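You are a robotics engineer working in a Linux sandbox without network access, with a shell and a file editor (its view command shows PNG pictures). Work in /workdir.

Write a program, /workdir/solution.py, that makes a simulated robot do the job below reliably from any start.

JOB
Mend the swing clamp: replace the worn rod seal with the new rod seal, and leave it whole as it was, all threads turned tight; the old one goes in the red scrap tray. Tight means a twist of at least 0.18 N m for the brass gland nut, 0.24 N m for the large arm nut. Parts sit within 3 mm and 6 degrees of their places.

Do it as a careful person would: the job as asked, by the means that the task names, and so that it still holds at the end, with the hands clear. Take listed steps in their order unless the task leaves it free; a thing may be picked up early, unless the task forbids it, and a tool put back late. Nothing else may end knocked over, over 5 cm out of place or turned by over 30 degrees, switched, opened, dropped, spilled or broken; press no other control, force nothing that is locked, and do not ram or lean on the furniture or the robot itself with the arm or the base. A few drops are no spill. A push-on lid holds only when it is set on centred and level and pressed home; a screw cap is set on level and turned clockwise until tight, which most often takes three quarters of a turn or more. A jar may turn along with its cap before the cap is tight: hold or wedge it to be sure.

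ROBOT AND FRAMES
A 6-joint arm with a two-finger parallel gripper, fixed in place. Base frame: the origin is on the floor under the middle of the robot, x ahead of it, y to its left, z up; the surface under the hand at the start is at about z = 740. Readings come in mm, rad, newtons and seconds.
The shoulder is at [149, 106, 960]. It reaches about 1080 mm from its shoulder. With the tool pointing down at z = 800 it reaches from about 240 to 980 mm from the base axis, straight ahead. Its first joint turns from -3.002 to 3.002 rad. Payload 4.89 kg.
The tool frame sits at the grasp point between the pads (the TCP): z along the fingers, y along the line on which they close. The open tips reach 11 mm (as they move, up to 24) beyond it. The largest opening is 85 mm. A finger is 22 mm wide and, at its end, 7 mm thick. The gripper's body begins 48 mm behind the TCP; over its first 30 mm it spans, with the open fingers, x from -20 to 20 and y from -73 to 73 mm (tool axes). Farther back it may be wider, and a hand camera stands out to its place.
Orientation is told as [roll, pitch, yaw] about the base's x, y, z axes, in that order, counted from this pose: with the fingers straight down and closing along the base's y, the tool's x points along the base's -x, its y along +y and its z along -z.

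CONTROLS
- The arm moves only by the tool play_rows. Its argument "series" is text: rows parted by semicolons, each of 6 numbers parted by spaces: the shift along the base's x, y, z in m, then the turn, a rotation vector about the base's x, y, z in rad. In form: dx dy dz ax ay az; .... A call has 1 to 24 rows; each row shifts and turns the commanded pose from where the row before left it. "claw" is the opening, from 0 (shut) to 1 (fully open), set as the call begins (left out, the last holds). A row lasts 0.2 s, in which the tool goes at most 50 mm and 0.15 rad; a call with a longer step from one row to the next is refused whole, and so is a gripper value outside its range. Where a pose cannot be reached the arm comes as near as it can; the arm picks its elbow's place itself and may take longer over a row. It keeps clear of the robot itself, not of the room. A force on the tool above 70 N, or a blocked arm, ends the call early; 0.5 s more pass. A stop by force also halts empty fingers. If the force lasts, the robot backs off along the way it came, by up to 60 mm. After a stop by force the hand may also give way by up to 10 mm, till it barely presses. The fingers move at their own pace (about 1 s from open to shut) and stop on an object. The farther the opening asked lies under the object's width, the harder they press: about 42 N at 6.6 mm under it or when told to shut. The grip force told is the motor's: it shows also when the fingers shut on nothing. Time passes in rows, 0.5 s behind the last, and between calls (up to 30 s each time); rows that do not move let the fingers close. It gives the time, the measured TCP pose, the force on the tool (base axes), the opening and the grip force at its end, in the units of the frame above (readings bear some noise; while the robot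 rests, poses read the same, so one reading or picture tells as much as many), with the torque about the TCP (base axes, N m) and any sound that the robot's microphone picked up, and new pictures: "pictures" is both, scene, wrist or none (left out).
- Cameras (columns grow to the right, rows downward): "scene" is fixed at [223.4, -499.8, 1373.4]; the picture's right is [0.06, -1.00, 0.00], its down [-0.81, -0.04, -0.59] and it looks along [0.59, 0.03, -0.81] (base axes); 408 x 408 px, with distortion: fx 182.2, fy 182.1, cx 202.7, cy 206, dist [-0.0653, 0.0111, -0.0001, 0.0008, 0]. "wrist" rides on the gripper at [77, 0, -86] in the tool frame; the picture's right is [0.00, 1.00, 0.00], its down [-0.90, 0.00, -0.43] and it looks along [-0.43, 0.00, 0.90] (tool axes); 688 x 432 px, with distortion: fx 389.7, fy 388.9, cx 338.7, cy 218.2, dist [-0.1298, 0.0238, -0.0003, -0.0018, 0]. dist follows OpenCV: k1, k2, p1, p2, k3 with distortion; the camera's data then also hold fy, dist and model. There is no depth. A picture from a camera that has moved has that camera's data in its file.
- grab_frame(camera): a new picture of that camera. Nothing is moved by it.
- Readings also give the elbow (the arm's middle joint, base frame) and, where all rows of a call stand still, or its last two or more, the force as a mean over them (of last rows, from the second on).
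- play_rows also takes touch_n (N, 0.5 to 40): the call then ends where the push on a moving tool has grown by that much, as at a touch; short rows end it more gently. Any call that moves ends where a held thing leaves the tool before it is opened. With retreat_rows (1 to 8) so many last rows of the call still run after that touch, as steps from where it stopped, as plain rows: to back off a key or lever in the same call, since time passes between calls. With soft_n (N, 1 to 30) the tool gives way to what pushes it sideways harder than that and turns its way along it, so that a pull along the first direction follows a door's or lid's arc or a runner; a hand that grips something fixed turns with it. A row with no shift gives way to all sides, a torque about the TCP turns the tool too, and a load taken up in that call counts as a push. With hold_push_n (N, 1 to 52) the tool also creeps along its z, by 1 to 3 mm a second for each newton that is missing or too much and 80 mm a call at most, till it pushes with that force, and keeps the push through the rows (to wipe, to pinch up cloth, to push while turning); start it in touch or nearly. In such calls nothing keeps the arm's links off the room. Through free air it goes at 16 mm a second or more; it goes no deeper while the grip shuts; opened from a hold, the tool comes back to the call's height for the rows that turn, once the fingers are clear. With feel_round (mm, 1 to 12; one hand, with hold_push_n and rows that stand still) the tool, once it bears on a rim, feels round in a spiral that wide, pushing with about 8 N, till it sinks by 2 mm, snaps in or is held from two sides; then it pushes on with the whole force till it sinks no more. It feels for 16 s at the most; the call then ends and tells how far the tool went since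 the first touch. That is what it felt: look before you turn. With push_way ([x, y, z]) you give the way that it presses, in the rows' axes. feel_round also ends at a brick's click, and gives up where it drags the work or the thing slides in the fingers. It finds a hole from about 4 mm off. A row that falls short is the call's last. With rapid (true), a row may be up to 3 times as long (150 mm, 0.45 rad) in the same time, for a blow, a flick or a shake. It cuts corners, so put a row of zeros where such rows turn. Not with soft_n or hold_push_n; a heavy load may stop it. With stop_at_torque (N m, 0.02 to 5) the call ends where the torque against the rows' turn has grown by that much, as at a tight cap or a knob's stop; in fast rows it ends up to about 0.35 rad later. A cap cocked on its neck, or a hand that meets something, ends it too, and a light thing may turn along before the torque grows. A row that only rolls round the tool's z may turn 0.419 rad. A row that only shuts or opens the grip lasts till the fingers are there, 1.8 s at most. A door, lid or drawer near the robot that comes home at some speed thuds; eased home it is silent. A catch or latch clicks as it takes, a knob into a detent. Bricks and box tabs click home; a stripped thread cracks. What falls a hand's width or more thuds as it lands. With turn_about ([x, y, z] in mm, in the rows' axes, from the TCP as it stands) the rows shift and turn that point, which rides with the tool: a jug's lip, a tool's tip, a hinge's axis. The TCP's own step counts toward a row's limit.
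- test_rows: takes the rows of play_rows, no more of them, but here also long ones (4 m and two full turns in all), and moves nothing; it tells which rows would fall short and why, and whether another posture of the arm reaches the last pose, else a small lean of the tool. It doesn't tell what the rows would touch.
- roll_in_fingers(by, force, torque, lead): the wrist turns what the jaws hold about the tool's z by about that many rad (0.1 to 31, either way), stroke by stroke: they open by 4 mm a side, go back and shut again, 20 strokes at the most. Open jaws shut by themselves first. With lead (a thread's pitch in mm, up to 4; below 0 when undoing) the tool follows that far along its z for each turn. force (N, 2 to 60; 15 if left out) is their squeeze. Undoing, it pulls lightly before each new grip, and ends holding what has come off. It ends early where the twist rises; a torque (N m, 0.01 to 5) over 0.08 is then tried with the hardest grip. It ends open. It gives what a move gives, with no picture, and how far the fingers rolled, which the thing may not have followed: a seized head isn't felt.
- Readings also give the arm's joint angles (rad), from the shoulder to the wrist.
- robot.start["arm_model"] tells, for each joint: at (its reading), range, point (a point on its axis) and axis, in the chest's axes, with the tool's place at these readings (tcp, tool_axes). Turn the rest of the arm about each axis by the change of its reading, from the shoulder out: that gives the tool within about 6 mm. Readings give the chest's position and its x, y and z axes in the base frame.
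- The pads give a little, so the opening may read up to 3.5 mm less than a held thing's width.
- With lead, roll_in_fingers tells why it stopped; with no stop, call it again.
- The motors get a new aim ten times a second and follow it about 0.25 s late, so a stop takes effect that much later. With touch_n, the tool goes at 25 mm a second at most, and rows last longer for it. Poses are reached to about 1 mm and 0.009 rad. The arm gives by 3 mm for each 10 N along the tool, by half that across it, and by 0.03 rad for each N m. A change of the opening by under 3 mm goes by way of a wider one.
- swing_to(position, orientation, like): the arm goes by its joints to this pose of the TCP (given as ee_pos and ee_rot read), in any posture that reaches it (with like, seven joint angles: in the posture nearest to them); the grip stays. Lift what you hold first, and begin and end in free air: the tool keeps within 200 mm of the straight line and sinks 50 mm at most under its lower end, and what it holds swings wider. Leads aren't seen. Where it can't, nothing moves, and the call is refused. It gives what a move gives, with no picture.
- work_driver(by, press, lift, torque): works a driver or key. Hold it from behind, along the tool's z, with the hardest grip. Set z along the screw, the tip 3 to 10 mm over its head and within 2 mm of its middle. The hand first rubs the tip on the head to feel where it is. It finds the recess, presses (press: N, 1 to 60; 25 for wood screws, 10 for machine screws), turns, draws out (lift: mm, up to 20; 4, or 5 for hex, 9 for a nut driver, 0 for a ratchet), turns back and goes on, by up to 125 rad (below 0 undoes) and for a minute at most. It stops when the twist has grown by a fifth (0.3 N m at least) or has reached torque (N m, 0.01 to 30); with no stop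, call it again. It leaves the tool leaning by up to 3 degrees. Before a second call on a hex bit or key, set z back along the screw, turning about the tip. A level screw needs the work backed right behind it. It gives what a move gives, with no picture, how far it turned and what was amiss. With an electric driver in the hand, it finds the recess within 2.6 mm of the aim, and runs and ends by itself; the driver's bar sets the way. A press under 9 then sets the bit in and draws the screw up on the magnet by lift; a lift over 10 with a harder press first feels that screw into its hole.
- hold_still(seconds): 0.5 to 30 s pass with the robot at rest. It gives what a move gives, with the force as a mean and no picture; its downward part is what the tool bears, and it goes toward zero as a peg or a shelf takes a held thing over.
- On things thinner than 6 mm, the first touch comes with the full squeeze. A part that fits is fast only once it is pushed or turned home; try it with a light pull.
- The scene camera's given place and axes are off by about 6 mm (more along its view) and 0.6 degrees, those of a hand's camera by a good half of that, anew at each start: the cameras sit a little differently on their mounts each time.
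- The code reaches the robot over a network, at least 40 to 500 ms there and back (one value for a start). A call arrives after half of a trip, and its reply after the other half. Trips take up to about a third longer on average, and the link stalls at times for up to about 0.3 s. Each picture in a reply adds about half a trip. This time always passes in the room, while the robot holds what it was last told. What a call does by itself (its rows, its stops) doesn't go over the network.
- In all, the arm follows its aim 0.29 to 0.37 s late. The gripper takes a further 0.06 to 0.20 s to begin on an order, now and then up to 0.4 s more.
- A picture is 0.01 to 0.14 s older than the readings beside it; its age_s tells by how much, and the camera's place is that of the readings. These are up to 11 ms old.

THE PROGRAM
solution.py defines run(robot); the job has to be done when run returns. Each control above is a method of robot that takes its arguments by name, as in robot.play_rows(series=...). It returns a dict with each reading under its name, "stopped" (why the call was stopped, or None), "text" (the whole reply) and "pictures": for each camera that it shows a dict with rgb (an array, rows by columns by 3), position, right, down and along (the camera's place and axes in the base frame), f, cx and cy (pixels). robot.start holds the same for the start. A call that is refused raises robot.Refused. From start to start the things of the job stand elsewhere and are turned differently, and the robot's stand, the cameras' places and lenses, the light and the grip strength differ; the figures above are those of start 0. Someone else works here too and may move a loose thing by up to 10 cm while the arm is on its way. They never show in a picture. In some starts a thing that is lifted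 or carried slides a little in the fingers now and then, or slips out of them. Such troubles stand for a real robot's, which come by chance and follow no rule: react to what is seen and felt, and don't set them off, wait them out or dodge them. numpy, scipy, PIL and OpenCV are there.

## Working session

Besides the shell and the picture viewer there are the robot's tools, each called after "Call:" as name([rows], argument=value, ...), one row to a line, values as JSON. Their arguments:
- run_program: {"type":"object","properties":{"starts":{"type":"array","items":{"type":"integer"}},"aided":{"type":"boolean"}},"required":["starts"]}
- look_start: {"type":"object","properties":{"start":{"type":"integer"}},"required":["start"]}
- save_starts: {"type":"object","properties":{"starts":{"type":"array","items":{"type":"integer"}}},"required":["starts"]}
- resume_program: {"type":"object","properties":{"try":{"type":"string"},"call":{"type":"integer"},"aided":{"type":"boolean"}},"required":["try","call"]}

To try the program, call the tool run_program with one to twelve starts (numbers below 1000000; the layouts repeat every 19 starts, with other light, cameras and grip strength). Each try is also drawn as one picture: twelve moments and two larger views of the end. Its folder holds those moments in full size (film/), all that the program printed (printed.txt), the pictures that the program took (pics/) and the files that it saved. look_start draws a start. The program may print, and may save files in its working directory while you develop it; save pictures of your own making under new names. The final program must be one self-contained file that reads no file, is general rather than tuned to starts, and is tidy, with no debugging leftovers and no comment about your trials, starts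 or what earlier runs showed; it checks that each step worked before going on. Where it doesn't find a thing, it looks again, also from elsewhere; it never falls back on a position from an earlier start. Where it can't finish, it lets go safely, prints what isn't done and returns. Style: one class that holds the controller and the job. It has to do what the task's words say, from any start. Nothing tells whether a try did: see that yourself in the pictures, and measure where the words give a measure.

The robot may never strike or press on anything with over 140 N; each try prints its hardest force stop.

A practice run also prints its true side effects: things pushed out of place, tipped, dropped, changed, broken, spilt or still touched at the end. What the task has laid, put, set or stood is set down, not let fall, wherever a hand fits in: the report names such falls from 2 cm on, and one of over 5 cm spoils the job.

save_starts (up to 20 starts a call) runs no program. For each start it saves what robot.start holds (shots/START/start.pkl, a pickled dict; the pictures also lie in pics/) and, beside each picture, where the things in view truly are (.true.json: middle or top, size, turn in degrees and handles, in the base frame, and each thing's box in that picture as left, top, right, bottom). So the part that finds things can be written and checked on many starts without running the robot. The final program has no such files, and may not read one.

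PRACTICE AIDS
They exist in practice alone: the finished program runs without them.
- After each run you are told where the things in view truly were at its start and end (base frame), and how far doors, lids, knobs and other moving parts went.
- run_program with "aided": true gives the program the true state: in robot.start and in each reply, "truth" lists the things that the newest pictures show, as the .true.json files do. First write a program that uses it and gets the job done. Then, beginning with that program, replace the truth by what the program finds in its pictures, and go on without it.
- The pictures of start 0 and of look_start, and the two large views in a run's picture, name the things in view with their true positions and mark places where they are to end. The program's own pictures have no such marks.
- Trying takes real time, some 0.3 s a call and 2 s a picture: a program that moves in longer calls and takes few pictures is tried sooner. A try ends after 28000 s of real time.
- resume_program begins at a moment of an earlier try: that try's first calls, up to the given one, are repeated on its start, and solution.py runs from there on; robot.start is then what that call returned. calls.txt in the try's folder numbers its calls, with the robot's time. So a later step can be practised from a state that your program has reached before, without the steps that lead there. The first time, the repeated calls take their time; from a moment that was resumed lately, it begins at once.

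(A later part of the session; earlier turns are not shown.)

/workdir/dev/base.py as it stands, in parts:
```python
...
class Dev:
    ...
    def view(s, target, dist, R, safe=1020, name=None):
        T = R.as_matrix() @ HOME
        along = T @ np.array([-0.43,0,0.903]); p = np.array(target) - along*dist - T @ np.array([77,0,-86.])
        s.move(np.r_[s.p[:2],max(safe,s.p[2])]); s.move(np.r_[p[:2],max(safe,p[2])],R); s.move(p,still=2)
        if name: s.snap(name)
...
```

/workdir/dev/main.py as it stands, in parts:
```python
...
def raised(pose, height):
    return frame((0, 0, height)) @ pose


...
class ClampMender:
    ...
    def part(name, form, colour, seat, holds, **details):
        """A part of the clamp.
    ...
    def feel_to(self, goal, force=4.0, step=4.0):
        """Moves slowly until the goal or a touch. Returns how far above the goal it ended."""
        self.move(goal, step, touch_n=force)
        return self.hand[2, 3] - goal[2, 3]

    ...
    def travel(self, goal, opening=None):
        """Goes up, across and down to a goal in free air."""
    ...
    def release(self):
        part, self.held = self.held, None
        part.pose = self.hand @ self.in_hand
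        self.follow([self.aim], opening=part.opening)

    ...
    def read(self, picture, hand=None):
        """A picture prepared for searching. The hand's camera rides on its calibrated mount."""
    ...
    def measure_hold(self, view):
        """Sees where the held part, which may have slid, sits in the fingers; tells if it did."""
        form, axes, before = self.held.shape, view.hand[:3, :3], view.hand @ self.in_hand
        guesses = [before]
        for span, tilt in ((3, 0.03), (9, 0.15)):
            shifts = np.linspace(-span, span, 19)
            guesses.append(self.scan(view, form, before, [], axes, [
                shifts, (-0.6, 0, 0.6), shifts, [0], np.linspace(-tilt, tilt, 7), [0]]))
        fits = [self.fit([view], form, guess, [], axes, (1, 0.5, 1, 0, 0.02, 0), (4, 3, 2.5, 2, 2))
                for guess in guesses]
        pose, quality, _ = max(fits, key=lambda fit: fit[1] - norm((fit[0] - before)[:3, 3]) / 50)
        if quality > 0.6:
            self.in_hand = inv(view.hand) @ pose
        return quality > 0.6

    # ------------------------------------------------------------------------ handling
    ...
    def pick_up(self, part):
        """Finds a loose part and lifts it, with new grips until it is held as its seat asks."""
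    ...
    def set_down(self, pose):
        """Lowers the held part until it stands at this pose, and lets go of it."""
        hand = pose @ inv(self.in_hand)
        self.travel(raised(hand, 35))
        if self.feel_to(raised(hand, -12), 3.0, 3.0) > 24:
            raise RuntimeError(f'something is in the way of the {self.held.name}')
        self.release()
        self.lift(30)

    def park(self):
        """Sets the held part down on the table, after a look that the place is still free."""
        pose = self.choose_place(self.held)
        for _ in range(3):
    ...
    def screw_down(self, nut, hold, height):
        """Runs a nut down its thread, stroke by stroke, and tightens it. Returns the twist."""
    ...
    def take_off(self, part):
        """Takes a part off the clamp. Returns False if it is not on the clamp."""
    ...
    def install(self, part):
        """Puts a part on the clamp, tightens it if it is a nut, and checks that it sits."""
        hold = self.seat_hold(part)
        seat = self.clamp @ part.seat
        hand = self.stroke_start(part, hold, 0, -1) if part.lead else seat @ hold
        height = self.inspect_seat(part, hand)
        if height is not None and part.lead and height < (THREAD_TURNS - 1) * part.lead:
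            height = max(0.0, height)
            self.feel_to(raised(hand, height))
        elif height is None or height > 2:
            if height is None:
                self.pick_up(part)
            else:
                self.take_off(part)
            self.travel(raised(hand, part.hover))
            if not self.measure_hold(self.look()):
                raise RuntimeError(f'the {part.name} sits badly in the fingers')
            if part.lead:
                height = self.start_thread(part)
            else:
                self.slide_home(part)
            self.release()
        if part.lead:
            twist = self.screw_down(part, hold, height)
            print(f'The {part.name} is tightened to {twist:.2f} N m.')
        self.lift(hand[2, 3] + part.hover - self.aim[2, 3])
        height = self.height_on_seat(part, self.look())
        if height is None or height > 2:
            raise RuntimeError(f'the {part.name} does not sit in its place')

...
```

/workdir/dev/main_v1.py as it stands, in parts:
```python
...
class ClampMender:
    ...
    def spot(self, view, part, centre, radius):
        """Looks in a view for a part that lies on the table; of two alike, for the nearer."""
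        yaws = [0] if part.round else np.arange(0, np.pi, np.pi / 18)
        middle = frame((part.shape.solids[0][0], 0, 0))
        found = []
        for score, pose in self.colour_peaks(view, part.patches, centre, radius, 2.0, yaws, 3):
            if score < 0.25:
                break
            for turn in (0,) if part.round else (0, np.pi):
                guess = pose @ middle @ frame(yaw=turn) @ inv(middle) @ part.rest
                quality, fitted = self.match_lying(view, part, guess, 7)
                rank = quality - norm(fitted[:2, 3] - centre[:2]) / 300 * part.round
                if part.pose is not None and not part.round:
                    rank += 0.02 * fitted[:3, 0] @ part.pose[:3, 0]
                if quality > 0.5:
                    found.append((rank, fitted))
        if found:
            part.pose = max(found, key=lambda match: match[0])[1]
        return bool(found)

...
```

```bash
cd /workdir; for r in 3 4; do echo == $r; grep -E "DROP|SPOT|PRINT|STEP|tip failed|FAILED|gap|SOUND|slid" runs/026_start$r/log.txt | sed -e 's/array//g' -e 's/(\[840.0, -174.0, 833.0\], -90.0, 0), //' | cut -c1-170; done
```

```text
== 3
     0 STEP find_clamp  calls 0
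    39 STEP find_loose_things  calls 17
    44   SPOT v8 new rod seal True (([ 764.93, -365.98,  749.07]), ([0., 0., 1.])) [([765.0, -367.0, 749.0], 164.0, 0)]
   148   slid large arm nut True [-0.33 -0.18 -1.    0.   -0.23 -0.  ]
   153   slid large arm nut True [ 1.05  0.15 -1.48  0.   -0.22  0.  ]
   165 DROP tip large arm nut
   169   SPOT v14 large arm nut True (([ 680.56, -133.88,  749.47]), ([0., 0., 1.])) [([681.0, -134.0, 750.0], 157.0, 0)]
   186   SPOT v15 large arm nut True (([ 680.59, -134.04,  749.16]), ([0., 0., 1.])) [([681.0, -134.0, 750.0], 157.0, 0)]
   203 gap [-32.67  10.55]
   219 STEP pick_up large arm nut calls 81
   226   SPOT v19 large arm nut True (([743.79, -23.27, 755.85]), ([-0.,  1.,  0.])) [([744.0, -22.0, 755.0], -180.0, 90)]
   244   SPOT v20 large arm nut True (([744.25, -23.09, 754.86]), ([-0.01,  1.  ,  0.  ])) [([744.0, -22.0, 755.0], -180.0, 90)]
   274   slid large arm nut True [-0.58 -0.02  0.41 -0.    0.2  -0.  ]
   291   SPOT v25 large arm nut True (([ 672.47, -155.91,  749.33]), ([0., 0., 1.])) [([672.0, -156.0, 750.0], 67.0, 0)]
   309   SPOT v26 large arm nut True (([ 672.28, -155.82,  749.25]), ([0., 0., 1.])) [([672.0, -156.0, 750.0], 67.0, 0)]
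   328   slid large arm nut True [ 0.29 -0.01 -0.58  0.    0.69  0.  ]
   339 DROP tip large arm nut
   344   SPOT v31 large arm nut True (([ 684.71, -205.72,  749.53]), ([0., 0., 1.])) [([685.0, -205.0, 750.0], -6.0, 0)]
   361   SPOT v32 large arm nut True (([ 684.75, -205.61,  749.2 ]), ([0., 0., 1.])) [([685.0, -205.0, 750.0], -6.0, 0)]
   378 gap [-32.91  10.48]
   395 DROP tip large arm nut
   403   SPOT v36 large arm nut True (([739.04, -24.52, 755.94]), ([0.03, 1.  , 0.  ])) [([740.0, -23.0, 755.0], 0.0, 90)]
   420   SPOT v37 large arm nut True (([739.7 , -24.53, 754.83]), ([-0.,  1.,  0.])) [([740.0, -23.0, 755.0], 0.0, 90)]
   434 gap [18.2  18.21]
   448 STEP pick_up large arm nut calls 180
   457   SPOT v41 large arm nut True (([ 686.43, -169.02,  749.29]), ([0., 0., 1.])) []
   472   SPOT v42 large arm nut True (([ 687.27, -169.15,  750.86]), ([ 0.,  0., -1.])) []
   493   slid large arm nut True [ 0.07 -0.07 -0.05  0.   -0.53  0.  ]
   512   SPOT v47 large arm nut True (([681.02, -82.92, 756.06]), ([-0.02, -1.  ,  0.  ])) [([682.0, -84.0, 755.0], -1.0, 90)]
   530   SPOT v48 large arm nut True (([681.46, -83.08, 754.91]), ([-0.02, -1.  ,  0.  ])) [([682.0, -84.0, 755.0], -1.0, 90)]
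   558   slid large arm nut True [-0.32 -0.11  0.25 -0.    0.52 -0.  ]
   577   SPOT v53 large arm nut True (([ 671.84, -185.98,  749.39]), ([0., 0., 1.])) [([672.0, -186.0, 750.0], -112.0, 0)]
   596   SPOT v54 large arm nut True (([ 671.98, -186.  ,  749.03]), ([0., 0., 1.])) [([672.0, -186.0, 750.0], -112.0, 0)]
   610 DROP on clamp large arm nut
   619 STEP pick_up large arm nut calls 257
   623   SPOT v58 large arm nut True (([ 791.02, -220.63,  759.54]), ([0., 0., 1.])) [([791.0, -221.0, 760.0], 80.0, 0)]
   643   SPOT v59 large arm nut True (([ 790.72, -220.77,  759.87]), ([0., 0., 1.])) [([791.0, -221.0, 760.0], 80.0, 0)]
   669   slid large arm nut True [-0.04 -0.11 -0.33 -0.    0.28  0.  ]
   685   SPOT v64 large arm nut True (([ 685.22, -171.32,  749.45]), ([0., 0., 1.])) [([685.0, -171.0, 750.0], 34.0, 0)]
   702   SPOT v65 large arm nut True (([ 685.45, -171.34,  749.23]), ([0., 0., 1.])) [([685.0, -171.0, 750.0], 34.0, 0)]
   724   slid large arm nut True [-0.11 -0.09 -0.91 -0.   -0.42  0.  ]
   730   slid large arm nut True [ 0.16  0.04 -0.18 -0.   -0.   -0.  ]
   733   slid large arm nut True [ 0.48  0.02 -0.7  -0.    0.01  0.  ]
   757   SPOT v72 new rod seal True (([ 765.67, -366.81,  749.08]), ([0., 0., 1.])) [([765.0, -367.0, 749.0], 164.0, 0)]
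   776   slid new rod seal True [-0.52 -0.02  0.62 -0.    0.71 -0.  ]
   787 DROP tip new rod seal
   791   SPOT v75 new rod seal True (([745.72, -27.25, 749.53]), ([0., 0., 1.])) [([745.0, -27.0, 749.0], 165.0, 0)]
   805   SPOT v76 new rod seal True (([745.32, -27.09, 748.49]), ([0., 0., 1.])) [([745.0, -27.0, 749.0], 165.0, 0)]
   822 gap [14.68 28.17]
   841 STEP pick_up new rod seal calls 361
   848   SPOT v80 new rod seal True (([ 683.42, -118.62,  757.53]), ([ 0., -1.,  0.])) [([684.0, -118.0, 757.0], 0.0, 90)]
   862   SPOT v81 new rod seal True (([ 683.62, -118.62,  757.2 ]), ([-0., -1.,  0.])) [([684.0, -118.0, 757.0], 0.0, 90)]
   887   slid new rod seal True [-0.22 -0.1   0.42  0.   -0.5  -0.  ]
   906   SPOT v86 new rod seal True (([ 746.22, -314.68,  749.48]), ([0., 0., 1.])) [([746.0, -314.0, 749.0], -105.0, 180)]
   919   SPOT v87 new rod seal True (([ 745.95, -314.51,  748.53]), ([0., 0., 1.])) [([746.0, -314.0, 749.0], -105.0, 180)]
   934 DROP on clamp new rod seal
   941 STEP pick_up new rod seal calls 407
   947   SPOT v91 new rod seal False None [([793.0, -156.0, 759.0], 165.0, 180)]
   951   SPOT v92 new rod seal True (([ 791.73, -156.2 ,  758.97]), ([0., 0., 1.])) [([793.0, -156.0, 759.0], 165.0, 180)]
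   969   SPOT v93 new rod seal True (([ 792.9 , -156.12,  758.64]), ([0., 0., 1.])) [([793.0, -156.0, 759.0], 165.0, 180)]
   969 PRINT Setback: there is no room to grip the new rod seal.
   976   SPOT v96 new rod seal True (([ 792.94, -155.74,  759.12]), ([0., 0., 1.])) [([793.0, -156.0, 759.0], 165.0, 180)]
   993   SPOT v97 new rod seal True (([ 792.89, -156.05,  758.63]), ([0., 0., 1.])) [([793.0, -156.0, 759.0], 165.0, 180)]
   993 PRINT Setback: there is no room to grip the new rod seal.
  1001   SPOT v100 new rod seal True (([ 792.42, -155.87,  759.4 ]), ([0., 0., 1.])) [([793.0, -156.0, 759.0], 165.0, 180)]
  1017   SPOT v101 new rod seal True (([ 792.98, -156.04,  758.14]), ([0., 0., 1.])) [([793.0, -156.0, 759.0], 165.0, 180)]
  1017 PRINT Setback: there is no room to grip the new rod seal.
  1023   SPOT v104 new rod seal True (([ 792.84, -155.84,  759.32]), ([0., 0., 1.])) [([793.0, -156.0, 759.0], 165.0, 180)]
  1040   SPOT v105 new rod seal True (([ 792.81, -156.13,  758.46]), ([0., 0., 1.])) [([793.0, -156.0, 759.0], 165.0, 180)]
  1040 PRINT Setback: there is no room to grip the new rod seal.
  1048   SPOT v108 new rod seal True (([ 792.46, -155.91,  759.44]), ([0., 0., 1.])) [([793.0, -156.0, 759.0], 165.0, 180)]
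  1063   SPOT v109 new rod seal True (([ 793.01, -156.04,  758.66]), ([0., 0., 1.])) [([793.0, -156.0, 759.0], 165.0, 180)]
  1063 PRINT Setback: there is no room to grip the new rod seal.
  1063 FAILED 5 attempts failed
== 4
     0 STEP find_clamp  calls 0
    42 STEP find_loose_things  calls 20
    49   SPOT v8 new rod seal True (([ 671.58, -391.74,  749.1 ]), ([0., 0., 1.])) [([672.0, -392.0, 749.0], -174.0, 0)]
   154   slid large arm nut True [ 0.19  0.05 -2.21  0.    0.1   0.  ]
   159   slid large arm nut True [ 0.29  0.09 -0.22  0.   -0.25 -0.  ]
   164   slid large arm nut True [ 0.08 -0.24 -0.18 -0.   -0.05 -0.  ]
   193   slid clamp arm True [ 0.37 -0.02 -0.25  0.   -0.42  0.  ]
   362   slid brass gland nut True [ 0.21 -0.22 -0.75  0.   -0.33  0.  ]
   374 DROP tip brass gland nut
   380   SPOT v19 brass gland nut True (([ 683.1 , -173.07,  749.25]), ([0., 0., 1.])) [([683.0, -173.0, 749.0], -38.0, 0)]
   403   SPOT v20 brass gland nut True (([ 683.06, -172.93,  749.02]), ([0., 0., 1.])) [([683.0, -173.0, 749.0], -38.0, 0)]
   420 gap [ 15.36 -27.97]
   435 STEP pick_up brass gland nut calls 175
   441   SPOT v24 brass gland nut True (([ 740.18, -355.81,  752.  ]), ([ 0., -1.,  0.])) [([741.0, -355.0, 751.0], 180.0, 90)]
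   460   SPOT v25 brass gland nut True (([ 740.1 , -355.71,  751.48]), ([ 0.04, -1.  ,  0.  ])) [([741.0, -355.0, 751.0], 180.0, 90)]
   481   slid brass gland nut True [ 0.17 -0.02 -0.33 -0.    0.5  -0.  ]
   501   SPOT v30 brass gland nut True (([ 683.25, -169.71,  749.2 ]), ([0., 0., 1.])) [([684.0, -169.0, 749.0], -113.0, 0)]
   520   SPOT v31 brass gland nut True (([ 683.43, -169.67,  748.75]), ([0., 0., 1.])) [([684.0, -169.0, 749.0], -113.0, 0)]
   544   slid brass gland nut True [ 0.01 -0.11 -0.35  0.   -0.26  0.  ]
   548   slid brass gland nut True [ 0.13 -0.01  0.01  0.   -0.39 -0.  ]
   559 DROP tip brass gland nut
   565   SPOT v37 brass gland nut True (([ 683.7 , -174.95,  749.26]), ([0., 0., 1.])) [([684.0, -175.0, 749.0], -144.0, 0)]
   586   SPOT v38 brass gland nut True (([ 683.82, -174.75,  749.04]), ([0., 0., 1.])) [([684.0, -175.0, 749.0], -144.0, 0)]
   604 gap [ 15.39 -28.83]
   621 DROP tip brass gland nut
   627   SPOT v42 brass gland nut True (([ 745.33, -355.33,  752.27]), ([ 0., -1.,  0.])) [([746.0, -355.0, 751.0], -180.0, 90)]
   648   SPOT v43 brass gland nut True (([ 745.31, -355.1 ,  751.36]), ([ 0.04, -1.  ,  0.  ])) [([746.0, -355.0, 751.0], -180.0, 90)]
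   664 tip failed the fingers met something above the brass gland nut
   664 STEP pick_up brass gland nut calls 285
   671   SPOT v47 brass gland nut True (([ 745.08, -355.46,  752.15]), ([ 0., -1.,  0.])) [([746.0, -355.0, 751.0], -180.0, 90)]
   685   SPOT v48 brass gland nut True (([ 745.37, -355.23,  751.63]), ([ 0., -1.,  0.])) [([746.0, -355.0, 751.0], -180.0, 90)]
   708   slid brass gland nut True [ 0.26 -0.11 -0.96  0.    0.85  0.  ]
   728   SPOT v53 brass gland nut True (([ 684.02, -171.24,  749.36]), ([0., 0., 1.])) [([684.0, -171.0, 749.0], 113.0, 0)]
   746   SPOT v54 brass gland nut True (([ 684.12, -170.87,  748.71]), ([0., 0., 1.])) [([684.0, -171.0, 749.0], 113.0, 0)]
   762 DROP on clamp brass gland nut
   770 STEP pick_up brass gland nut calls 338
   775   SPOT v58 brass gland nut True (([ 831.84, -288.9 ,  759.3 ]), ([ 0.,  0., -1.])) [([833.0, -289.0, 759.0], 163.0, 180)]
   793   SPOT v59 brass gland nut True (([ 832.19, -289.2 ,  758.65]), ([ 0.,  0., -1.])) [([833.0, -289.0, 759.0], 163.0, 180)]
   821   slid brass gland nut True [ 0.59 -0.23  0.5   0.   -0.69 -0.  ]
   837   SPOT v64 brass gland nut True (([ 772.72, -341.64,  752.18]), ([0.02, 1.  , 0.  ])) [([773.0, -341.0, 751.0], -3.0, 90)]
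   857   SPOT v65 brass gland nut True (([ 772.97, -341.53,  751.09]), ([0.03, 1.  , 0.  ])) [([773.0, -341.0, 751.0], -3.0, 90)]
   878   slid brass gland nut True [-1.86  0.02  2.74 -0.    5.35  0.  ]
   893   SPOT v70 brass gland nut True (([ 698.72, -171.1 ,  749.36]), ([ 0.,  0., -1.])) [([700.0, -171.0, 751.0], -77.0, 58)]
   911   SPOT v71 brass gland nut True (([ 699.4 , -171.25,  751.28]), ([0.85, 0.  , 0.53])) [([700.0, -171.0, 751.0], -77.0, 58)]
   936   slid brass gland nut True [ 1.33  0.25 -1.54 -0.    0.27  0.  ]
   951   SPOT v76 brass gland nut True (([ 735.84, -351.7 ,  749.2 ]), ([0., 0., 1.])) [([736.0, -351.0, 749.0], -68.0, 0)]
   967   SPOT v77 brass gland nut True (([ 735.87, -351.55,  748.47]), ([0., 0., 1.])) [([736.0, -351.0, 749.0], -68.0, 0)]
   991   slid brass gland nut True [ 0.01 -0.24  0.12  0.   -0.62 -0.  ]
```

```bash
cd /workdir/dev; cat showhold.py; python3 showhold.py measure_hold ARM_NUT 021_start0 021_start2 021_start5 023_start3 023_start4 2>&1 | tail -3
```

```text
from off import *
import main
ims=[]
who0=sys.argv[1]; names=sys.argv[2].split(',')
for run in sys.argv[3:]:
  for n,who,name,pose,q in fits(run):
    if who!=who0 or name not in names: continue
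    m,v=lv(run,n); form=getattr(main,name); oth=[(f,p) for f,p in m.things() if not(f is form and norm(p[:3,3]-pose[:3,3])<20)]
    ims.append(label(overlay(m,v,form,pose,[] if who=='measure_hold' else oth,size=320),'%s v%d q%.2f'%(run,n,q)))
sheet(ims,5,'/workdir/pics/m2.png')
```

View /workdir/pics/m2.png

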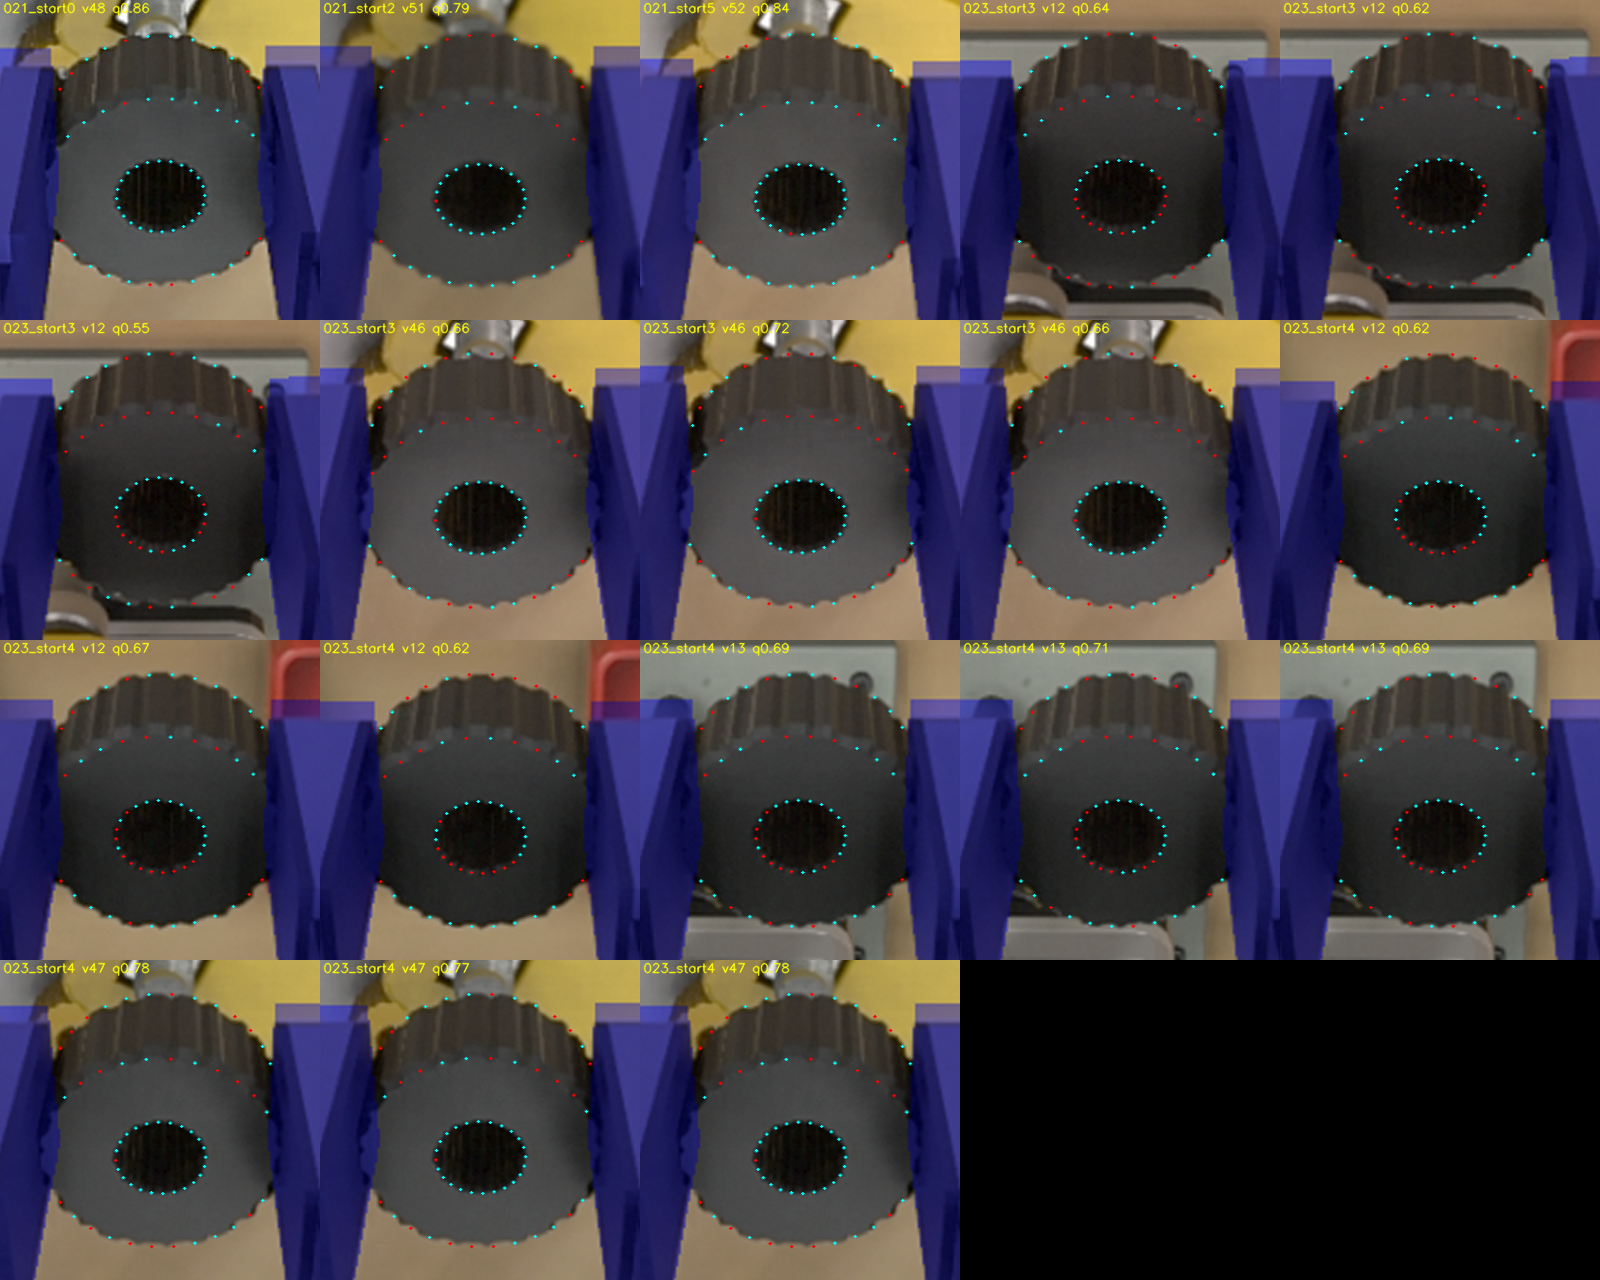

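```bash
cd /workdir; python3 - <<'E'
p='dev/main.py'; s=open(p).read()
def rep(a,b):
    global s
    assert s.count(a)==1,(s.count(a),a); s=s.replace(a,b)
def between(a,b,new):
    global s
    i=s.index(a); j=s.index(b,i); s=s[:i]+new+s[j:]
rep("""        if quality > 0.6:
            self.in_hand = inv(view.hand) @ pose
        return quality > 0.6
""","""        if quality > 0.5:
            self.in_hand = inv(view.hand) @ pose
        return quality > 0.5
""")
between("        if height is not None and part.lead and","            self.travel(raised(hand, part.hover))",'''        if height is None or height > 2:
            if not self.take_off(part):
                self.pick_up(part)
''')
rep("""            self.release()
        if part.lead:
            twist = self.screw_down(part, hold, height)
""","""            self.release()
        elif part.lead:
            self.feel_to(hand)
        if part.lead:
            twist = self.screw_down(part, hold, max(0.0, height))
""")
open(p,'w').write(s)
E
sed -n '/def install/,/def recover/p' dev/main.py; cat dev/main.py dev/wrap.py > solution.py; python3 -c "import solution"
```

```text
    def install(self, part):
        """Puts a part on the clamp, tightens it if it is a nut, and checks that it sits."""
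        hold = self.seat_hold(part)
        seat = self.clamp @ part.seat
        hand = self.stroke_start(part, hold, 0, -1) if part.lead else seat @ hold
        height = self.inspect_seat(part, hand)
        if height is None or height > 2:
            if not self.take_off(part):
                self.pick_up(part)
            self.travel(raised(hand, part.hover))
            if not self.measure_hold(self.look()):
                raise RuntimeError(f'the {part.name} sits badly in the fingers')
            if part.lead:
                height = self.start_thread(part)
            else:
                self.slide_home(part)
            self.release()
        elif part.lead:
            self.feel_to(hand)
        if part.lead:
            twist = self.screw_down(part, hold, max(0.0, height))
            print(f'The {part.name} is tightened to {twist:.2f} N m.')
        self.lift(hand[2, 3] + part.hover - self.aim[2, 3])
        height = self.height_on_seat(part, self.look())
        if height is None or height > 2:
            raise RuntimeError(f'the {part.name} does not sit in its place')

    def recover(self):
```

Call:
run_program(starts=[6,7,8,9,10,11], aided=true)

```text
start 6: the program ran to its end; ended at 1417 s after 681 calls; force stops 0; side effects: none; picture: runs/027_start6/film.png
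truly, at the start (base frame, mm): new rod seal middle [652.0, -372.0, 749.0], turned -148.0 degrees; gland plate middle [690.0, -220.0, 815.0], turned -90.0 degrees; clamp arm middle [655.0, -220.0, 871.0], turned -90.0 degrees; brass gland nut middle [690.0, -174.0, 833.0], turned -90.0 degrees; brass gland nut middle [690.0, -266.0, 833.0], turned -90.0 degrees; large arm nut middle [690.0, -220.0, 893.0], turned -90.0 degrees; scrap top [710.0, 20.0, 744.0], turned -90.0 degrees; red scrap tray middle [710.0, 20.0, 755.0], turned -90.0 degrees
truly, at the end (base frame, mm): gland plate middle [690.0, -220.0, 815.0], turned -90.0 degrees; clamp arm middle [655.0, -220.0, 871.0], turned -91.0 degrees; brass gland nut middle [690.0, -174.0, 833.0], turned -109.0 degrees; brass gland nut middle [690.0, -266.0, 833.0], turned -96.0 degrees; large arm nut middle [690.0, -220.0, 893.0], turned -120.0 degrees; worn rod seal middle [711.0, 20.0, 753.0], turned 91.0 degrees; scrap top [710.0, 20.0, 744.0], turned -90.0 degrees; red scrap tray middle [710.0, 20.0, 755.0], turned -90.0 degrees
The brass gland nut is tightened to 0.27 N m.
The brass gland nut is tightened to 0.29 N m.
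The large arm nut is tightened to 0.38 N m.
The clamp is mended.

start 7: the program ran to its end; ended at 1420 s after 681 calls; force stops 0; side effects: none; picture: runs/027_start7/film.png
truly, at the start (base frame, mm): new rod seal middle [700.0, -295.0, 749.0], turned -24.0 degrees; gland plate middle [740.0, -170.0, 815.0], turned -90.0 degrees; clamp arm middle [705.0, -170.0, 871.0], turned -90.0 degrees; brass gland nut middle [740.0, -124.0, 833.0], turned -90.0 degrees; brass gland nut middle [740.0, -216.0, 833.0], turned -90.0 degrees; large arm nut middle [740.0, -170.0, 893.0], turned -90.0 degrees; scrap top [760.0, 70.0, 744.0], turned -90.0 degrees
truly, at the end (base frame, mm): gland plate middle [740.0, -170.0, 815.0], turned -89.0 degrees; clamp arm middle [705.0, -170.0, 871.0], turned -91.0 degrees; brass gland nut middle [740.0, -124.0, 833.0], turned -112.0 degrees; brass gland nut middle [740.0, -216.0, 833.0], turned -121.0 degrees; large arm nut middle [740.0, -170.0, 893.0], turned -108.0 degrees; worn rod seal middle [762.0, 69.0, 753.0], turned 90.0 degrees; scrap top [760.0, 70.0, 744.0], turned -90.0 degrees; red scrap tray middle [760.0, 70.0, 755.0], turned -90.0 degrees; leaflet middle [949.0, -246.0, 873.0], turned -82.0 degrees
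The brass gland nut is tightened to 0.30 N m.
The brass gland nut is tightened to 0.30 N m.
The large arm nut is tightened to 0.35 N m.
The clamp is mended.

start 8: the program ran to its end; ended at 1672 s after 850 calls; force stops 0; side effects: none; picture: runs/027_start8/film.png
truly, at the start (base frame, mm): new rod seal middle [629.0, -424.0, 749.0], turned 5.0 degrees; gland plate middle [690.0, -220.0, 815.0], turned -90.0 degrees; clamp arm middle [655.0, -220.0, 871.0], turned -90.0 degrees; brass gland nut middle [690.0, -266.0, 833.0], turned -90.0 degrees; large arm nut middle [690.0, -220.0, 893.0], turned -90.0 degrees; scrap top [710.0, 20.0, 744.0], turned -90.0 degrees; yellow-ringed chuck middle [585.0, -605.0, 803.0], turned 0.0 degrees; blue-ringed chuck middle [585.0, -685.0, 803.0], turned 0.0 degrees; red-ringed chuck middle [665.0, -605.0, 803.0], turned -90.0 degrees; green-ringed chuck middle [665.0, -685.0, 803.0], turned -90.0 degrees
truly, at the end (base frame, mm): gland plate middle [690.0, -220.0, 815.0], turned -90.0 degrees; clamp arm middle [655.0, -219.0, 871.0], turned -91.0 degrees; brass gland nut middle [690.0, -174.0, 833.0], turned -142.0 degrees; brass gland nut middle [690.0, -266.0, 833.0], turned -27.0 degrees; large arm nut middle [690.0, -220.0, 893.0], turned -109.0 degrees; worn rod seal middle [712.0, 19.0, 753.0], turned 90.0 degrees; scrap top [710.0, 20.0, 744.0], turned -90.0 degrees; red scrap tray middle [710.0, 20.0, 755.0], turned -90.0 degrees
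Setback: the brass gland nut slipped out of the fingers.
Setback: the brass gland nut slipped out of the fingers.
The brass gland nut is tightened to 0.30 N m.
The brass gland nut is tightened to 0.28 N m.
The large arm nut is tightened to 0.40 N m.
The clamp is mended.

start 9: the program ran to its end; ended at 1303 s after 680 calls; force stops 0; side effects: none; picture: runs/027_start9/film.png
truly, at the start (base frame, mm): new rod seal middle [801.0, -492.0, 749.0], turned 137.0 degrees; gland plate middle [840.0, -270.0, 815.0], turned -90.0 degrees; clamp arm middle [805.0, -270.0, 871.0], turned -90.0 degrees; brass gland nut middle [840.0, -224.0, 833.0], turned -90.0 degrees; brass gland nut middle [840.0, -316.0, 833.0], turned -90.0 degrees; large arm nut middle [840.0, -270.0, 893.0], turned -90.0 degrees; scrap top [860.0, -30.0, 744.0], turned -90.0 degrees; red scrap tray middle [860.0, -30.0, 755.0], turned -90.0 degrees
truly, at the end (base frame, mm): gland plate middle [840.0, -270.0, 815.0], turned -90.0 degrees; clamp arm middle [805.0, -269.0, 871.0], turned -92.0 degrees; brass gland nut middle [840.0, -224.0, 833.0], turned -108.0 degrees; brass gland nut middle [840.0, -316.0, 833.0], turned -96.0 degrees; large arm nut middle [840.0, -270.0, 893.0], turned -110.0 degrees; worn rod seal middle [861.0, -31.0, 753.0], turned -90.0 degrees; scrap top [860.0, -30.0, 744.0], turned -90.0 degrees; red scrap tray middle [860.0, -30.0, 755.0], turned -90.0 degrees
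The brass gland nut is tightened to 0.29 N m.
The brass gland nut is tightened to 0.27 N m.
The large arm nut is tightened to 0.43 N m.
The clamp is mended.

start 10: the program ran to its end; ended at 1429 s after 672 calls; force stops 0; side effects: none; picture: runs/027_start10/film.png
truly, at the start (base frame, mm): new rod seal middle [638.0, -304.0, 749.0], turned 118.0 degrees; gland plate middle [840.0, -320.0, 815.0], turned -90.0 degrees; clamp arm middle [805.0, -320.0, 871.0], turned -90.0 degrees; brass gland nut middle [840.0, -274.0, 833.0], turned -90.0 degrees; brass gland nut middle [840.0, -366.0, 833.0], turned -90.0 degrees; large arm nut middle [840.0, -320.0, 893.0], turned -90.0 degrees; scrap top [860.0, -80.0, 744.0], turned -90.0 degrees
truly, at the end (base frame, mm): gland plate middle [840.0, -320.0, 815.0], turned -90.0 degrees; clamp arm middle [805.0, -319.0, 871.0], turned -93.0 degrees; brass gland nut middle [840.0, -274.0, 833.0], turned -110.0 degrees; brass gland nut middle [840.0, -366.0, 833.0], turned -111.0 degrees; large arm nut middle [840.0, -320.0, 893.0], turned -108.0 degrees; worn rod seal middle [861.0, -77.0, 753.0], turned -90.0 degrees; scrap top [860.0, -80.0, 744.0], turned -90.0 degrees; red scrap tray middle [860.0, -80.0, 755.0], turned -90.0 degrees
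The brass gland nut is tightened to 0.29 N m.
The brass gland nut is tightened to 0.26 N m.
The large arm nut is tightened to 0.39 N m.
The clamp is mended.

start 11: the program ran to its end; ended at 1463 s after 710 calls; force stops 0; side effects: none; picture: runs/027_start11/film.png
truly, at the start (base frame, mm): new rod seal middle [777.0, -310.0, 749.0], turned 63.0 degrees; gland plate middle [740.0, -170.0, 815.0], turned -90.0 degrees; clamp arm middle [705.0, -170.0, 871.0], turned -90.0 degrees; brass gland nut middle [740.0, -124.0, 833.0], turned -90.0 degrees; brass gland nut middle [740.0, -216.0, 833.0], turned -90.0 degrees; large arm nut middle [740.0, -170.0, 893.0], turned -90.0 degrees; scrap top [760.0, 70.0, 744.0], turned -90.0 degrees; red scrap tray middle [760.0, 70.0, 755.0], turned -90.0 degrees
truly, at the end (base frame, mm): gland plate middle [740.0, -171.0, 815.0], turned -90.0 degrees; clamp arm middle [705.0, -170.0, 871.0], turned -91.0 degrees; brass gland nut middle [740.0, -124.0, 833.0], turned -30.0 degrees; brass gland nut middle [740.0, -216.0, 833.0], turned -107.0 degrees; large arm nut middle [740.0, -170.0, 893.0], turned -108.0 degrees; worn rod seal middle [761.0, 70.0, 753.0], turned 90.0 degrees; scrap top [760.0, 70.0, 744.0], turned -90.0 degrees; red scrap tray middle [760.0, 70.0, 755.0], turned -90.0 degrees
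Setback: the brass gland nut is no longer where it was seen.
The brass gland nut is tightened to 0.29 N m.
The brass gland nut is tightened to 0.28 N m.
The large arm nut is tightened to 0.40 N m.
The clamp is mended.
```

```bash
cd /workdir; cp dev/main.py dev/main_v4.py; grep -v share runs/027_start8/log.txt | grep -E "STEP|PRINT|RECOVER|SOUND|slid|feel" | cut -c1-170; grep -n "left the tool" runs/027_start8/moves.txt | cut -c1-260
```

```text
     0 STEP find_clamp  calls 0
    42 STEP find_loose_things  calls 18
    63 STEP remove large arm nut calls 25
   158   slid large arm nut True [-0.15 -0.03 -0.61 -0.    0.08 -0.  ]
   162   slid large arm nut True [ 0.17  0.16 -0.45  0.    0.21  0.  ]
   174 STEP remove clamp arm calls 56
   194   slid clamp arm True [-0.21  0.25  0.03 -0.    0.04 -0.  ]
   206 STEP remove brass gland nut calls 71
   383   slid brass gland nut True [-1.22  0.   -2.74  0.    0.24 -0.  ]
   396 STEP remove brass gland nut calls 139
   564   slid brass gland nut True [-1.55  0.01 -8.42 -0.    2.22  0.  ]
   572 PRINT Setback: the brass gland nut slipped out of the fingers.
   572 RECOVER
   624 PRINT Setback: the brass gland nut slipped out of the fingers.
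   624 RECOVER
   676   slid brass gland nut True [ 0.27 -0.05 -0.29  0.    0.28 -0.  ]
   738   slid brass gland nut True [ 0.69  0.04 -2.94  0.   -0.82  0.  ]
   751 STEP remove gland plate calls 284
   778   slid gland plate True [-0.81  0.03 -2.2   0.    4.03  0.  ]
   791 STEP scrap worn rod seal calls 300
   844 STEP install new rod seal calls 319
   882   slid new rod seal True [-0.82  0.07  0.65 -0.    0.61 -0.  ]
   896 feel [-0.3, 1.0, -65.4] None
   905 STEP install gland plate calls 344
   936   slid gland plate True [-0.05  0.22 -0.37  0.    0.28  0.  ]
   951 feel [0.0, 0.8, -48.1] stopped in row 3: it sank and bears again, or is held from two sides; the commanded pose is now the measured one
   960 STEP install brass gland nut calls 366
   989   slid brass gland nut True [ 0.1   0.06  0.04 -0.   -0.56 -0.  ]
  1196 PRINT The brass gland nut is tightened to 0.30 N m.
  1198 STEP install brass gland nut calls 479
  1229   slid brass gland nut True [-0.07 -0.11 -1.42  0.   -0.13  0.  ]
  1451 PRINT The brass gland nut is tightened to 0.28 N m.
  1454 STEP install clamp arm calls 604
  1487   slid clamp arm True [ 0.53  0.09 -0.51  0.    0.29  0.  ]
  1497 STEP install large arm nut calls 626
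  1526   slid large arm nut True [ 0.47  0.01 -0.44  0.   -0.56  0.  ]
  1657 PRINT The large arm nut is tightened to 0.40 N m.
  1660 STEP scrap worn rod seal calls 694
  1667 PRINT The clamp is mended.
  1667 RECOVER
```

```bash
cd /workdir; grep -v share runs/027_start11/log.txt | grep -B12 -A14 "no longer" | cut -c1-170; for r in 6 7 9 10 11; do echo == $r; grep -E "slid|feel|SOUND" runs/027_start$r/log.txt | cut -c1-110; done
```

```text
   711   fit v31 match_lying PLATE q0.95 [ 559.32 -326.01  740.04] [0.   0.   0.14] gland pla err [-0.68 -0.01  0.04] yaw -90.0 tilt 0
   726   fit v32 measure_hold PLATE q0.90 [ 739.69 -170.09  908.91] [-0.51 -0.01  0.08] gland pla err [-0.31 -0.01 -0.09] yaw -90.0 tilt 0
   726   fit v32 measure_hold PLATE q0.90 [ 739.7  -169.99  908.95] [-0.42 -0.01  0.08] gland pla err [-0.31  0.07 -0.05] yaw -90.0 tilt 0
   726   fit v32 measure_hold PLATE q0.90 [ 739.69 -170.09  908.91] [-0.51 -0.01  0.08] gland pla err [-0.31 -0.01 -0.09] yaw -90.0 tilt 0
   726   slid gland plate True [ 0.08  0.19 -0.29 -0.    0.09 -0.  ]
   743   fit v33 height_on_seat PLATE q0.99 [ 739.31 -170.34  806.47] [ 0.    0.   -0.29] gland pla err [-0.69  0.66  0.47] yaw -90.0 tilt 0
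   743 STEP install brass gland nut calls 262
   748   fit v34 match_lying GLAND_NUT q0.89 [ 583.13 -122.05  739.97] [0. 0. 0.] brass gla err [ 0.13 -0.05 -0.03] yaw 43.0 tilt 0
   748   fit v34 match_lying GLAND_NUT q0.52 [647.3  -35.58 739.96] [0. 0. 0.] clamp arm err [38.3   3.42  0.96] yaw -90.0 tilt 6
   748   fit v34 match_lying GLAND_NUT q0.00 [572.09 -32.34 739.96] [0. 0. 0.] clamp arm err [-36.91   6.66   0.96] yaw -90.0 tilt 6
   748   fit v34 match_lying GLAND_NUT q0.45 [639.32 -43.01 739.96] [0. 0. 0.] clamp arm err [30.32 -4.01  0.96] yaw -90.0 tilt 6
   752   fit v35 match_lying GLAND_NUT q0.00 [ 585.42 -118.05  739.97] [ 0.  0. 90.] brass gla err [48.42 62.95 -0.03] yaw 42.0 tilt 0
   752 PRINT Setback: the brass gland nut is no longer where it was seen.
   752 RECOVER
   763   fit v36 match_lying GLAND_NUT q0.83 [ 537.14 -181.12  739.96] [0. 0. 0.] brass gla err [ 0.14 -0.12 -0.04] yaw 42.0 tilt 0
   763   fit v36 match_lying GLAND_NUT q0.49 [646.35 -43.54 739.96] [0. 0. 0.] clamp arm err [37.35 -4.54  0.96] yaw -90.0 tilt 6
   763   fit v36 match_lying GLAND_NUT q0.00 [571.13 -38.05 739.96] [0. 0. 0.] clamp arm err [-37.87   0.95   0.96] yaw -90.0 tilt 6
   768   fit v37 match_lying GLAND_NUT q0.82 [ 537.19 -181.22  739.97] [ 0.  0. 90.] brass gla err [ 0.19 -0.22 -0.03] yaw 42.0 tilt 0
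   782   fit v38 measure_hold GLAND_NUT q0.83 [ 740.03 -124.24  846.72] [ 0.3  -0.19 45.23] brass gla err [ 0.05 -0.29 -0.28] yaw -2.0 tilt 0
   782   fit v38 measure_hold GLAND_NUT q0.86 [ 740.27 -124.52  846.28] [ 0.2  -0.19 45.23] brass gla err [ 0.27 -0.56 -0.72] yaw -2.0 tilt 0
   782   fit v38 measure_hold GLAND_NUT q0.88 [ 740.38 -124.64  846.06] [ 0.17 -0.19 45.23] brass gla err [ 0.38 -0.69 -0.94] yaw -2.0 tilt 0
   782   slid brass gland nut True [ 0.78  0.06 -0.8  -0.   -0.09  0.  ]
  1018 PRINT The brass gland nut is tightened to 0.29 N m.
  1021   fit v39 height_on_seat GLAND_NUT q0.94 [ 739.99 -124.29  824.14] [ 0.    0.   -0.01] brass gla err [-0.01 -0.29  0.14] yaw -30.0 tilt 0
  1021 STEP install brass gland nut calls 400
  1029   fit v40 match_lying GLAND_NUT q0.82 [ 642.37 -314.46  739.97] [0. 0. 0.] brass gla err [ 0.37 -0.46 -0.03] yaw -35.0 tilt 0
  1033   fit v41 match_lying GLAND_NUT q0.78 [ 642.61 -314.58  739.98] [ 0.  0. 90.] brass gla err [ 0.61 -0.58 -0.02] yaw -35.0 tilt 0
== 6
   153   slid large arm nut True [ 0.31 -0.01 -1.16  0.    0.31 -0.  ]
   159   slid large arm nut True [ 0.08 -0.   -0.08 -0.   -0.11 -0.  ]
   189   slid clamp arm True [-0.05  0.26  0.02  0.    0.21  0.  ]
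   368   slid brass gland nut True [-1.91  0.06 -1.74 -0.   -0.38  0.  ]
   538   slid brass gland nut True [ 0.06  0.09 -2.67  0.   -0.35  0.  ]
   578   slid gland plate True [-0.35  0.26  0.03 -0.    0.52  0.  ]
   667   slid new rod seal True [-0.26  0.17  0.27 -0.    0.31 -0.  ]
   696 feel [0.2, 0.0, 0.6] None
   735   slid gland plate True [ 0.58  0.03 -0.38  0.    0.08  0.  ]
   754 feel None None
   787   slid brass gland nut True [ 0.85  0.04 -0.67 -0.   -0.35 -0.  ]
  1009   slid brass gland nut True [ 0.64  0.1  -0.23 -0.   -0.62 -0.  ]
  1240   slid clamp arm True [ 0.52  0.18 -0.47  0.    0.33 -0.  ]
  1250 feel [-0.8, 0.2, -12.2] stopped in row 3: it sank and bears again, or is held from two sides; the comma
  1279   slid large arm nut True [ 0.75  0.26 -0.51  0.   -0.87 -0.  ]
== 7
   157   slid large arm nut True [-0.02  0.08 -0.71 -0.    0.17  0.  ]
   163   slid large arm nut True [ 0.94 -0.06 -0.92  0.   -0.41  0.  ]
   195   slid clamp arm True [ 0.28 -0.1   0.1   0.   -0.35 -0.  ]
   368   slid brass gland nut True [-0.66 -0.02 -1.6  -0.   -0.19 -0.  ]
   544   slid brass gland nut True [-1.05  0.08 -3.04  0.   -0.01  0.  ]
   584   slid gland plate True [-0.43  0.15 -0.27 -0.    0.37 -0.  ]
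   679   slid new rod seal True [-0.44  0.14  0.53  0.    0.29 -0.  ]
   695 feel [-0.5, 0.3, 0.1] stopped in row 3: it sank and bears again, or is held from two sides; the command
   733   slid gland plate True [-0.07 -0.28 -0.06 -0.   -0.02 -0.  ]
   749 feel [-1.3, 0.3, -26.4] stopped in row 3: it sank and bears again, or is held from two sides; the comma
   788   slid brass gland nut True [ 0.34  0.13 -0.29  0.   -0.06  0.  ]
  1023   slid brass gland nut True [ 0.41  0.07 -0.57  0.   -0.18  0.  ]
  1253   slid clamp arm True [ 0.06  0.03 -0.64  0.   -0.18  0.  ]
  1288   slid large arm nut True [ 1.23  0.08 -0.48  0.   -0.19  0.  ]
== 9
   147   slid large arm nut True [ 0.99  0.05 -3.31 -0.    0.17  0.  ]
   152   slid large arm nut True [ 0.82 -0.06 -0.79  0.   -0.59  0.  ]
   178   slid clamp arm True [ 0.35 -0.03  0.07 -0.   -0.41 -0.  ]
   342   slid brass gland nut True [ 1.82 -0.05 -3.3  -0.   -1.04 -0.  ]
   509   slid brass gland nut True [ 2.63 -0.12 -2.8  -0.   -0.71 -0.  ]
   544   slid gland plate True [-0.58 -0.12 -0.14 -0.    0.14 -0.  ]
   625   slid new rod seal True [ 0.25 -0.06  0.31  0.    0.19  0.  ]
   640 feel [-1.2, 0.8, -66.3] None
   677   slid gland plate True [-0.34 -0.07  0.5   0.    0.31  0.  ]
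   715   slid brass gland nut True [ 0.17 -0.11  0.05  0.    0.01 -0.  ]
   924   slid brass gland nut True [ 0.5  -0.07 -0.62  0.   -0.2   0.  ]
  1136   slid clamp arm True [-0.18 -0.15 -0.08  0.    0.08 -0.  ]
  1145 feel [-0.4, 0.3, -11.6] stopped in row 3: it sank and bears again, or is held from two sides; the comma
  1176   slid large arm nut True [ 0.13 -0.09 -0.02  0.   -0.23  0.  ]
== 10
   154   slid large arm nut True [ 1.22  0.1  -0.28 -0.    0.01  0.  ]
   186   slid clamp arm True [ 0.21  0.14 -0.28 -0.   -0.03  0.  ]
   362   slid brass gland nut True [ 0.42 -0.06 -3.06  0.    1.06 -0.  ]
   366   slid brass gland nut True [ 0.1   0.   -0.06  0.   -0.33  0.  ]
   538   slid brass gland nut True [ 0.56 -0.06 -3.15 -0.   -0.43  0.  ]
   579   slid gland plate True [ 0.04  0.12 -0.46  0.    0.26  0.  ]
   669   slid new rod seal True [-0.43 -0.05  0.25 -0.    0.14 -0.  ]
   683 feel [-0.1, 0.6, -65.8] None
   724   slid gland plate True [ 0.11  0.06 -0.07  0.    0.15 -0.  ]
   742 feel None None
   777   slid brass gland nut True [ 0.12 -0.01 -0.35  0.   -0.28 -0.  ]
  1011   slid brass gland nut True [ 0.83 -0.1  -0.43 -0.   -0.51  0.  ]
  1239   slid clamp arm True [ 0.43  0.11 -0.5  -0.    0.08 -0.  ]
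  1263 feel [0.2, 0.6, -0.1] None
  1294   slid large arm nut True [ 0.96 -0.   -0.65  0.   -0.27 -0.  ]
== 11
   150   slid large arm nut True [ 0.23  0.1  -0.23 -0.    0.04 -0.  ]
   156   slid large arm nut True [ 1.4   0.13 -1.88  0.   -0.42 -0.  ]
   160   slid large arm nut True [ 0.07 -0.07 -0.05 -0.   -0.    0.  ]
   189   slid clamp arm True [ 0.22  0.21 -0.3  -0.    0.01 -0.  ]
   368   slid brass gland nut True [ 0.03 -0.03 -3.82 -0.   -0.39 -0.  ]
   550   slid brass gland nut True [ 0.76  0.05 -3.59  0.   -0.39  0.  ]
   587   slid gland plate True [-0.33  0.16  0.05  0.    0.38  0.  ]
   677   slid new rod seal True [-0.46  0.08  0.56 -0.    0.37  0.  ]
   726   slid gland plate True [ 0.08  0.19 -0.29 -0.    0.09 -0.  ]
   782   slid brass gland nut True [ 0.78  0.06 -0.8  -0.   -0.09  0.  ]
  1048   slid brass gland nut True [ 0.3   0.05 -0.29 -0.    0.08  0.  ]
  1280   slid clamp arm True [-0.11  0.14 -0.5  -0.    0.39  0.  ]
  1288 feel [-0.3, 0.1, -11.3] stopped in row 3: it sank and bears again, or is held from two sides; the comma
  1321   slid large arm nut True [ 0.63  0.04 -0.22 -0.   -0.26  0.  ]
```

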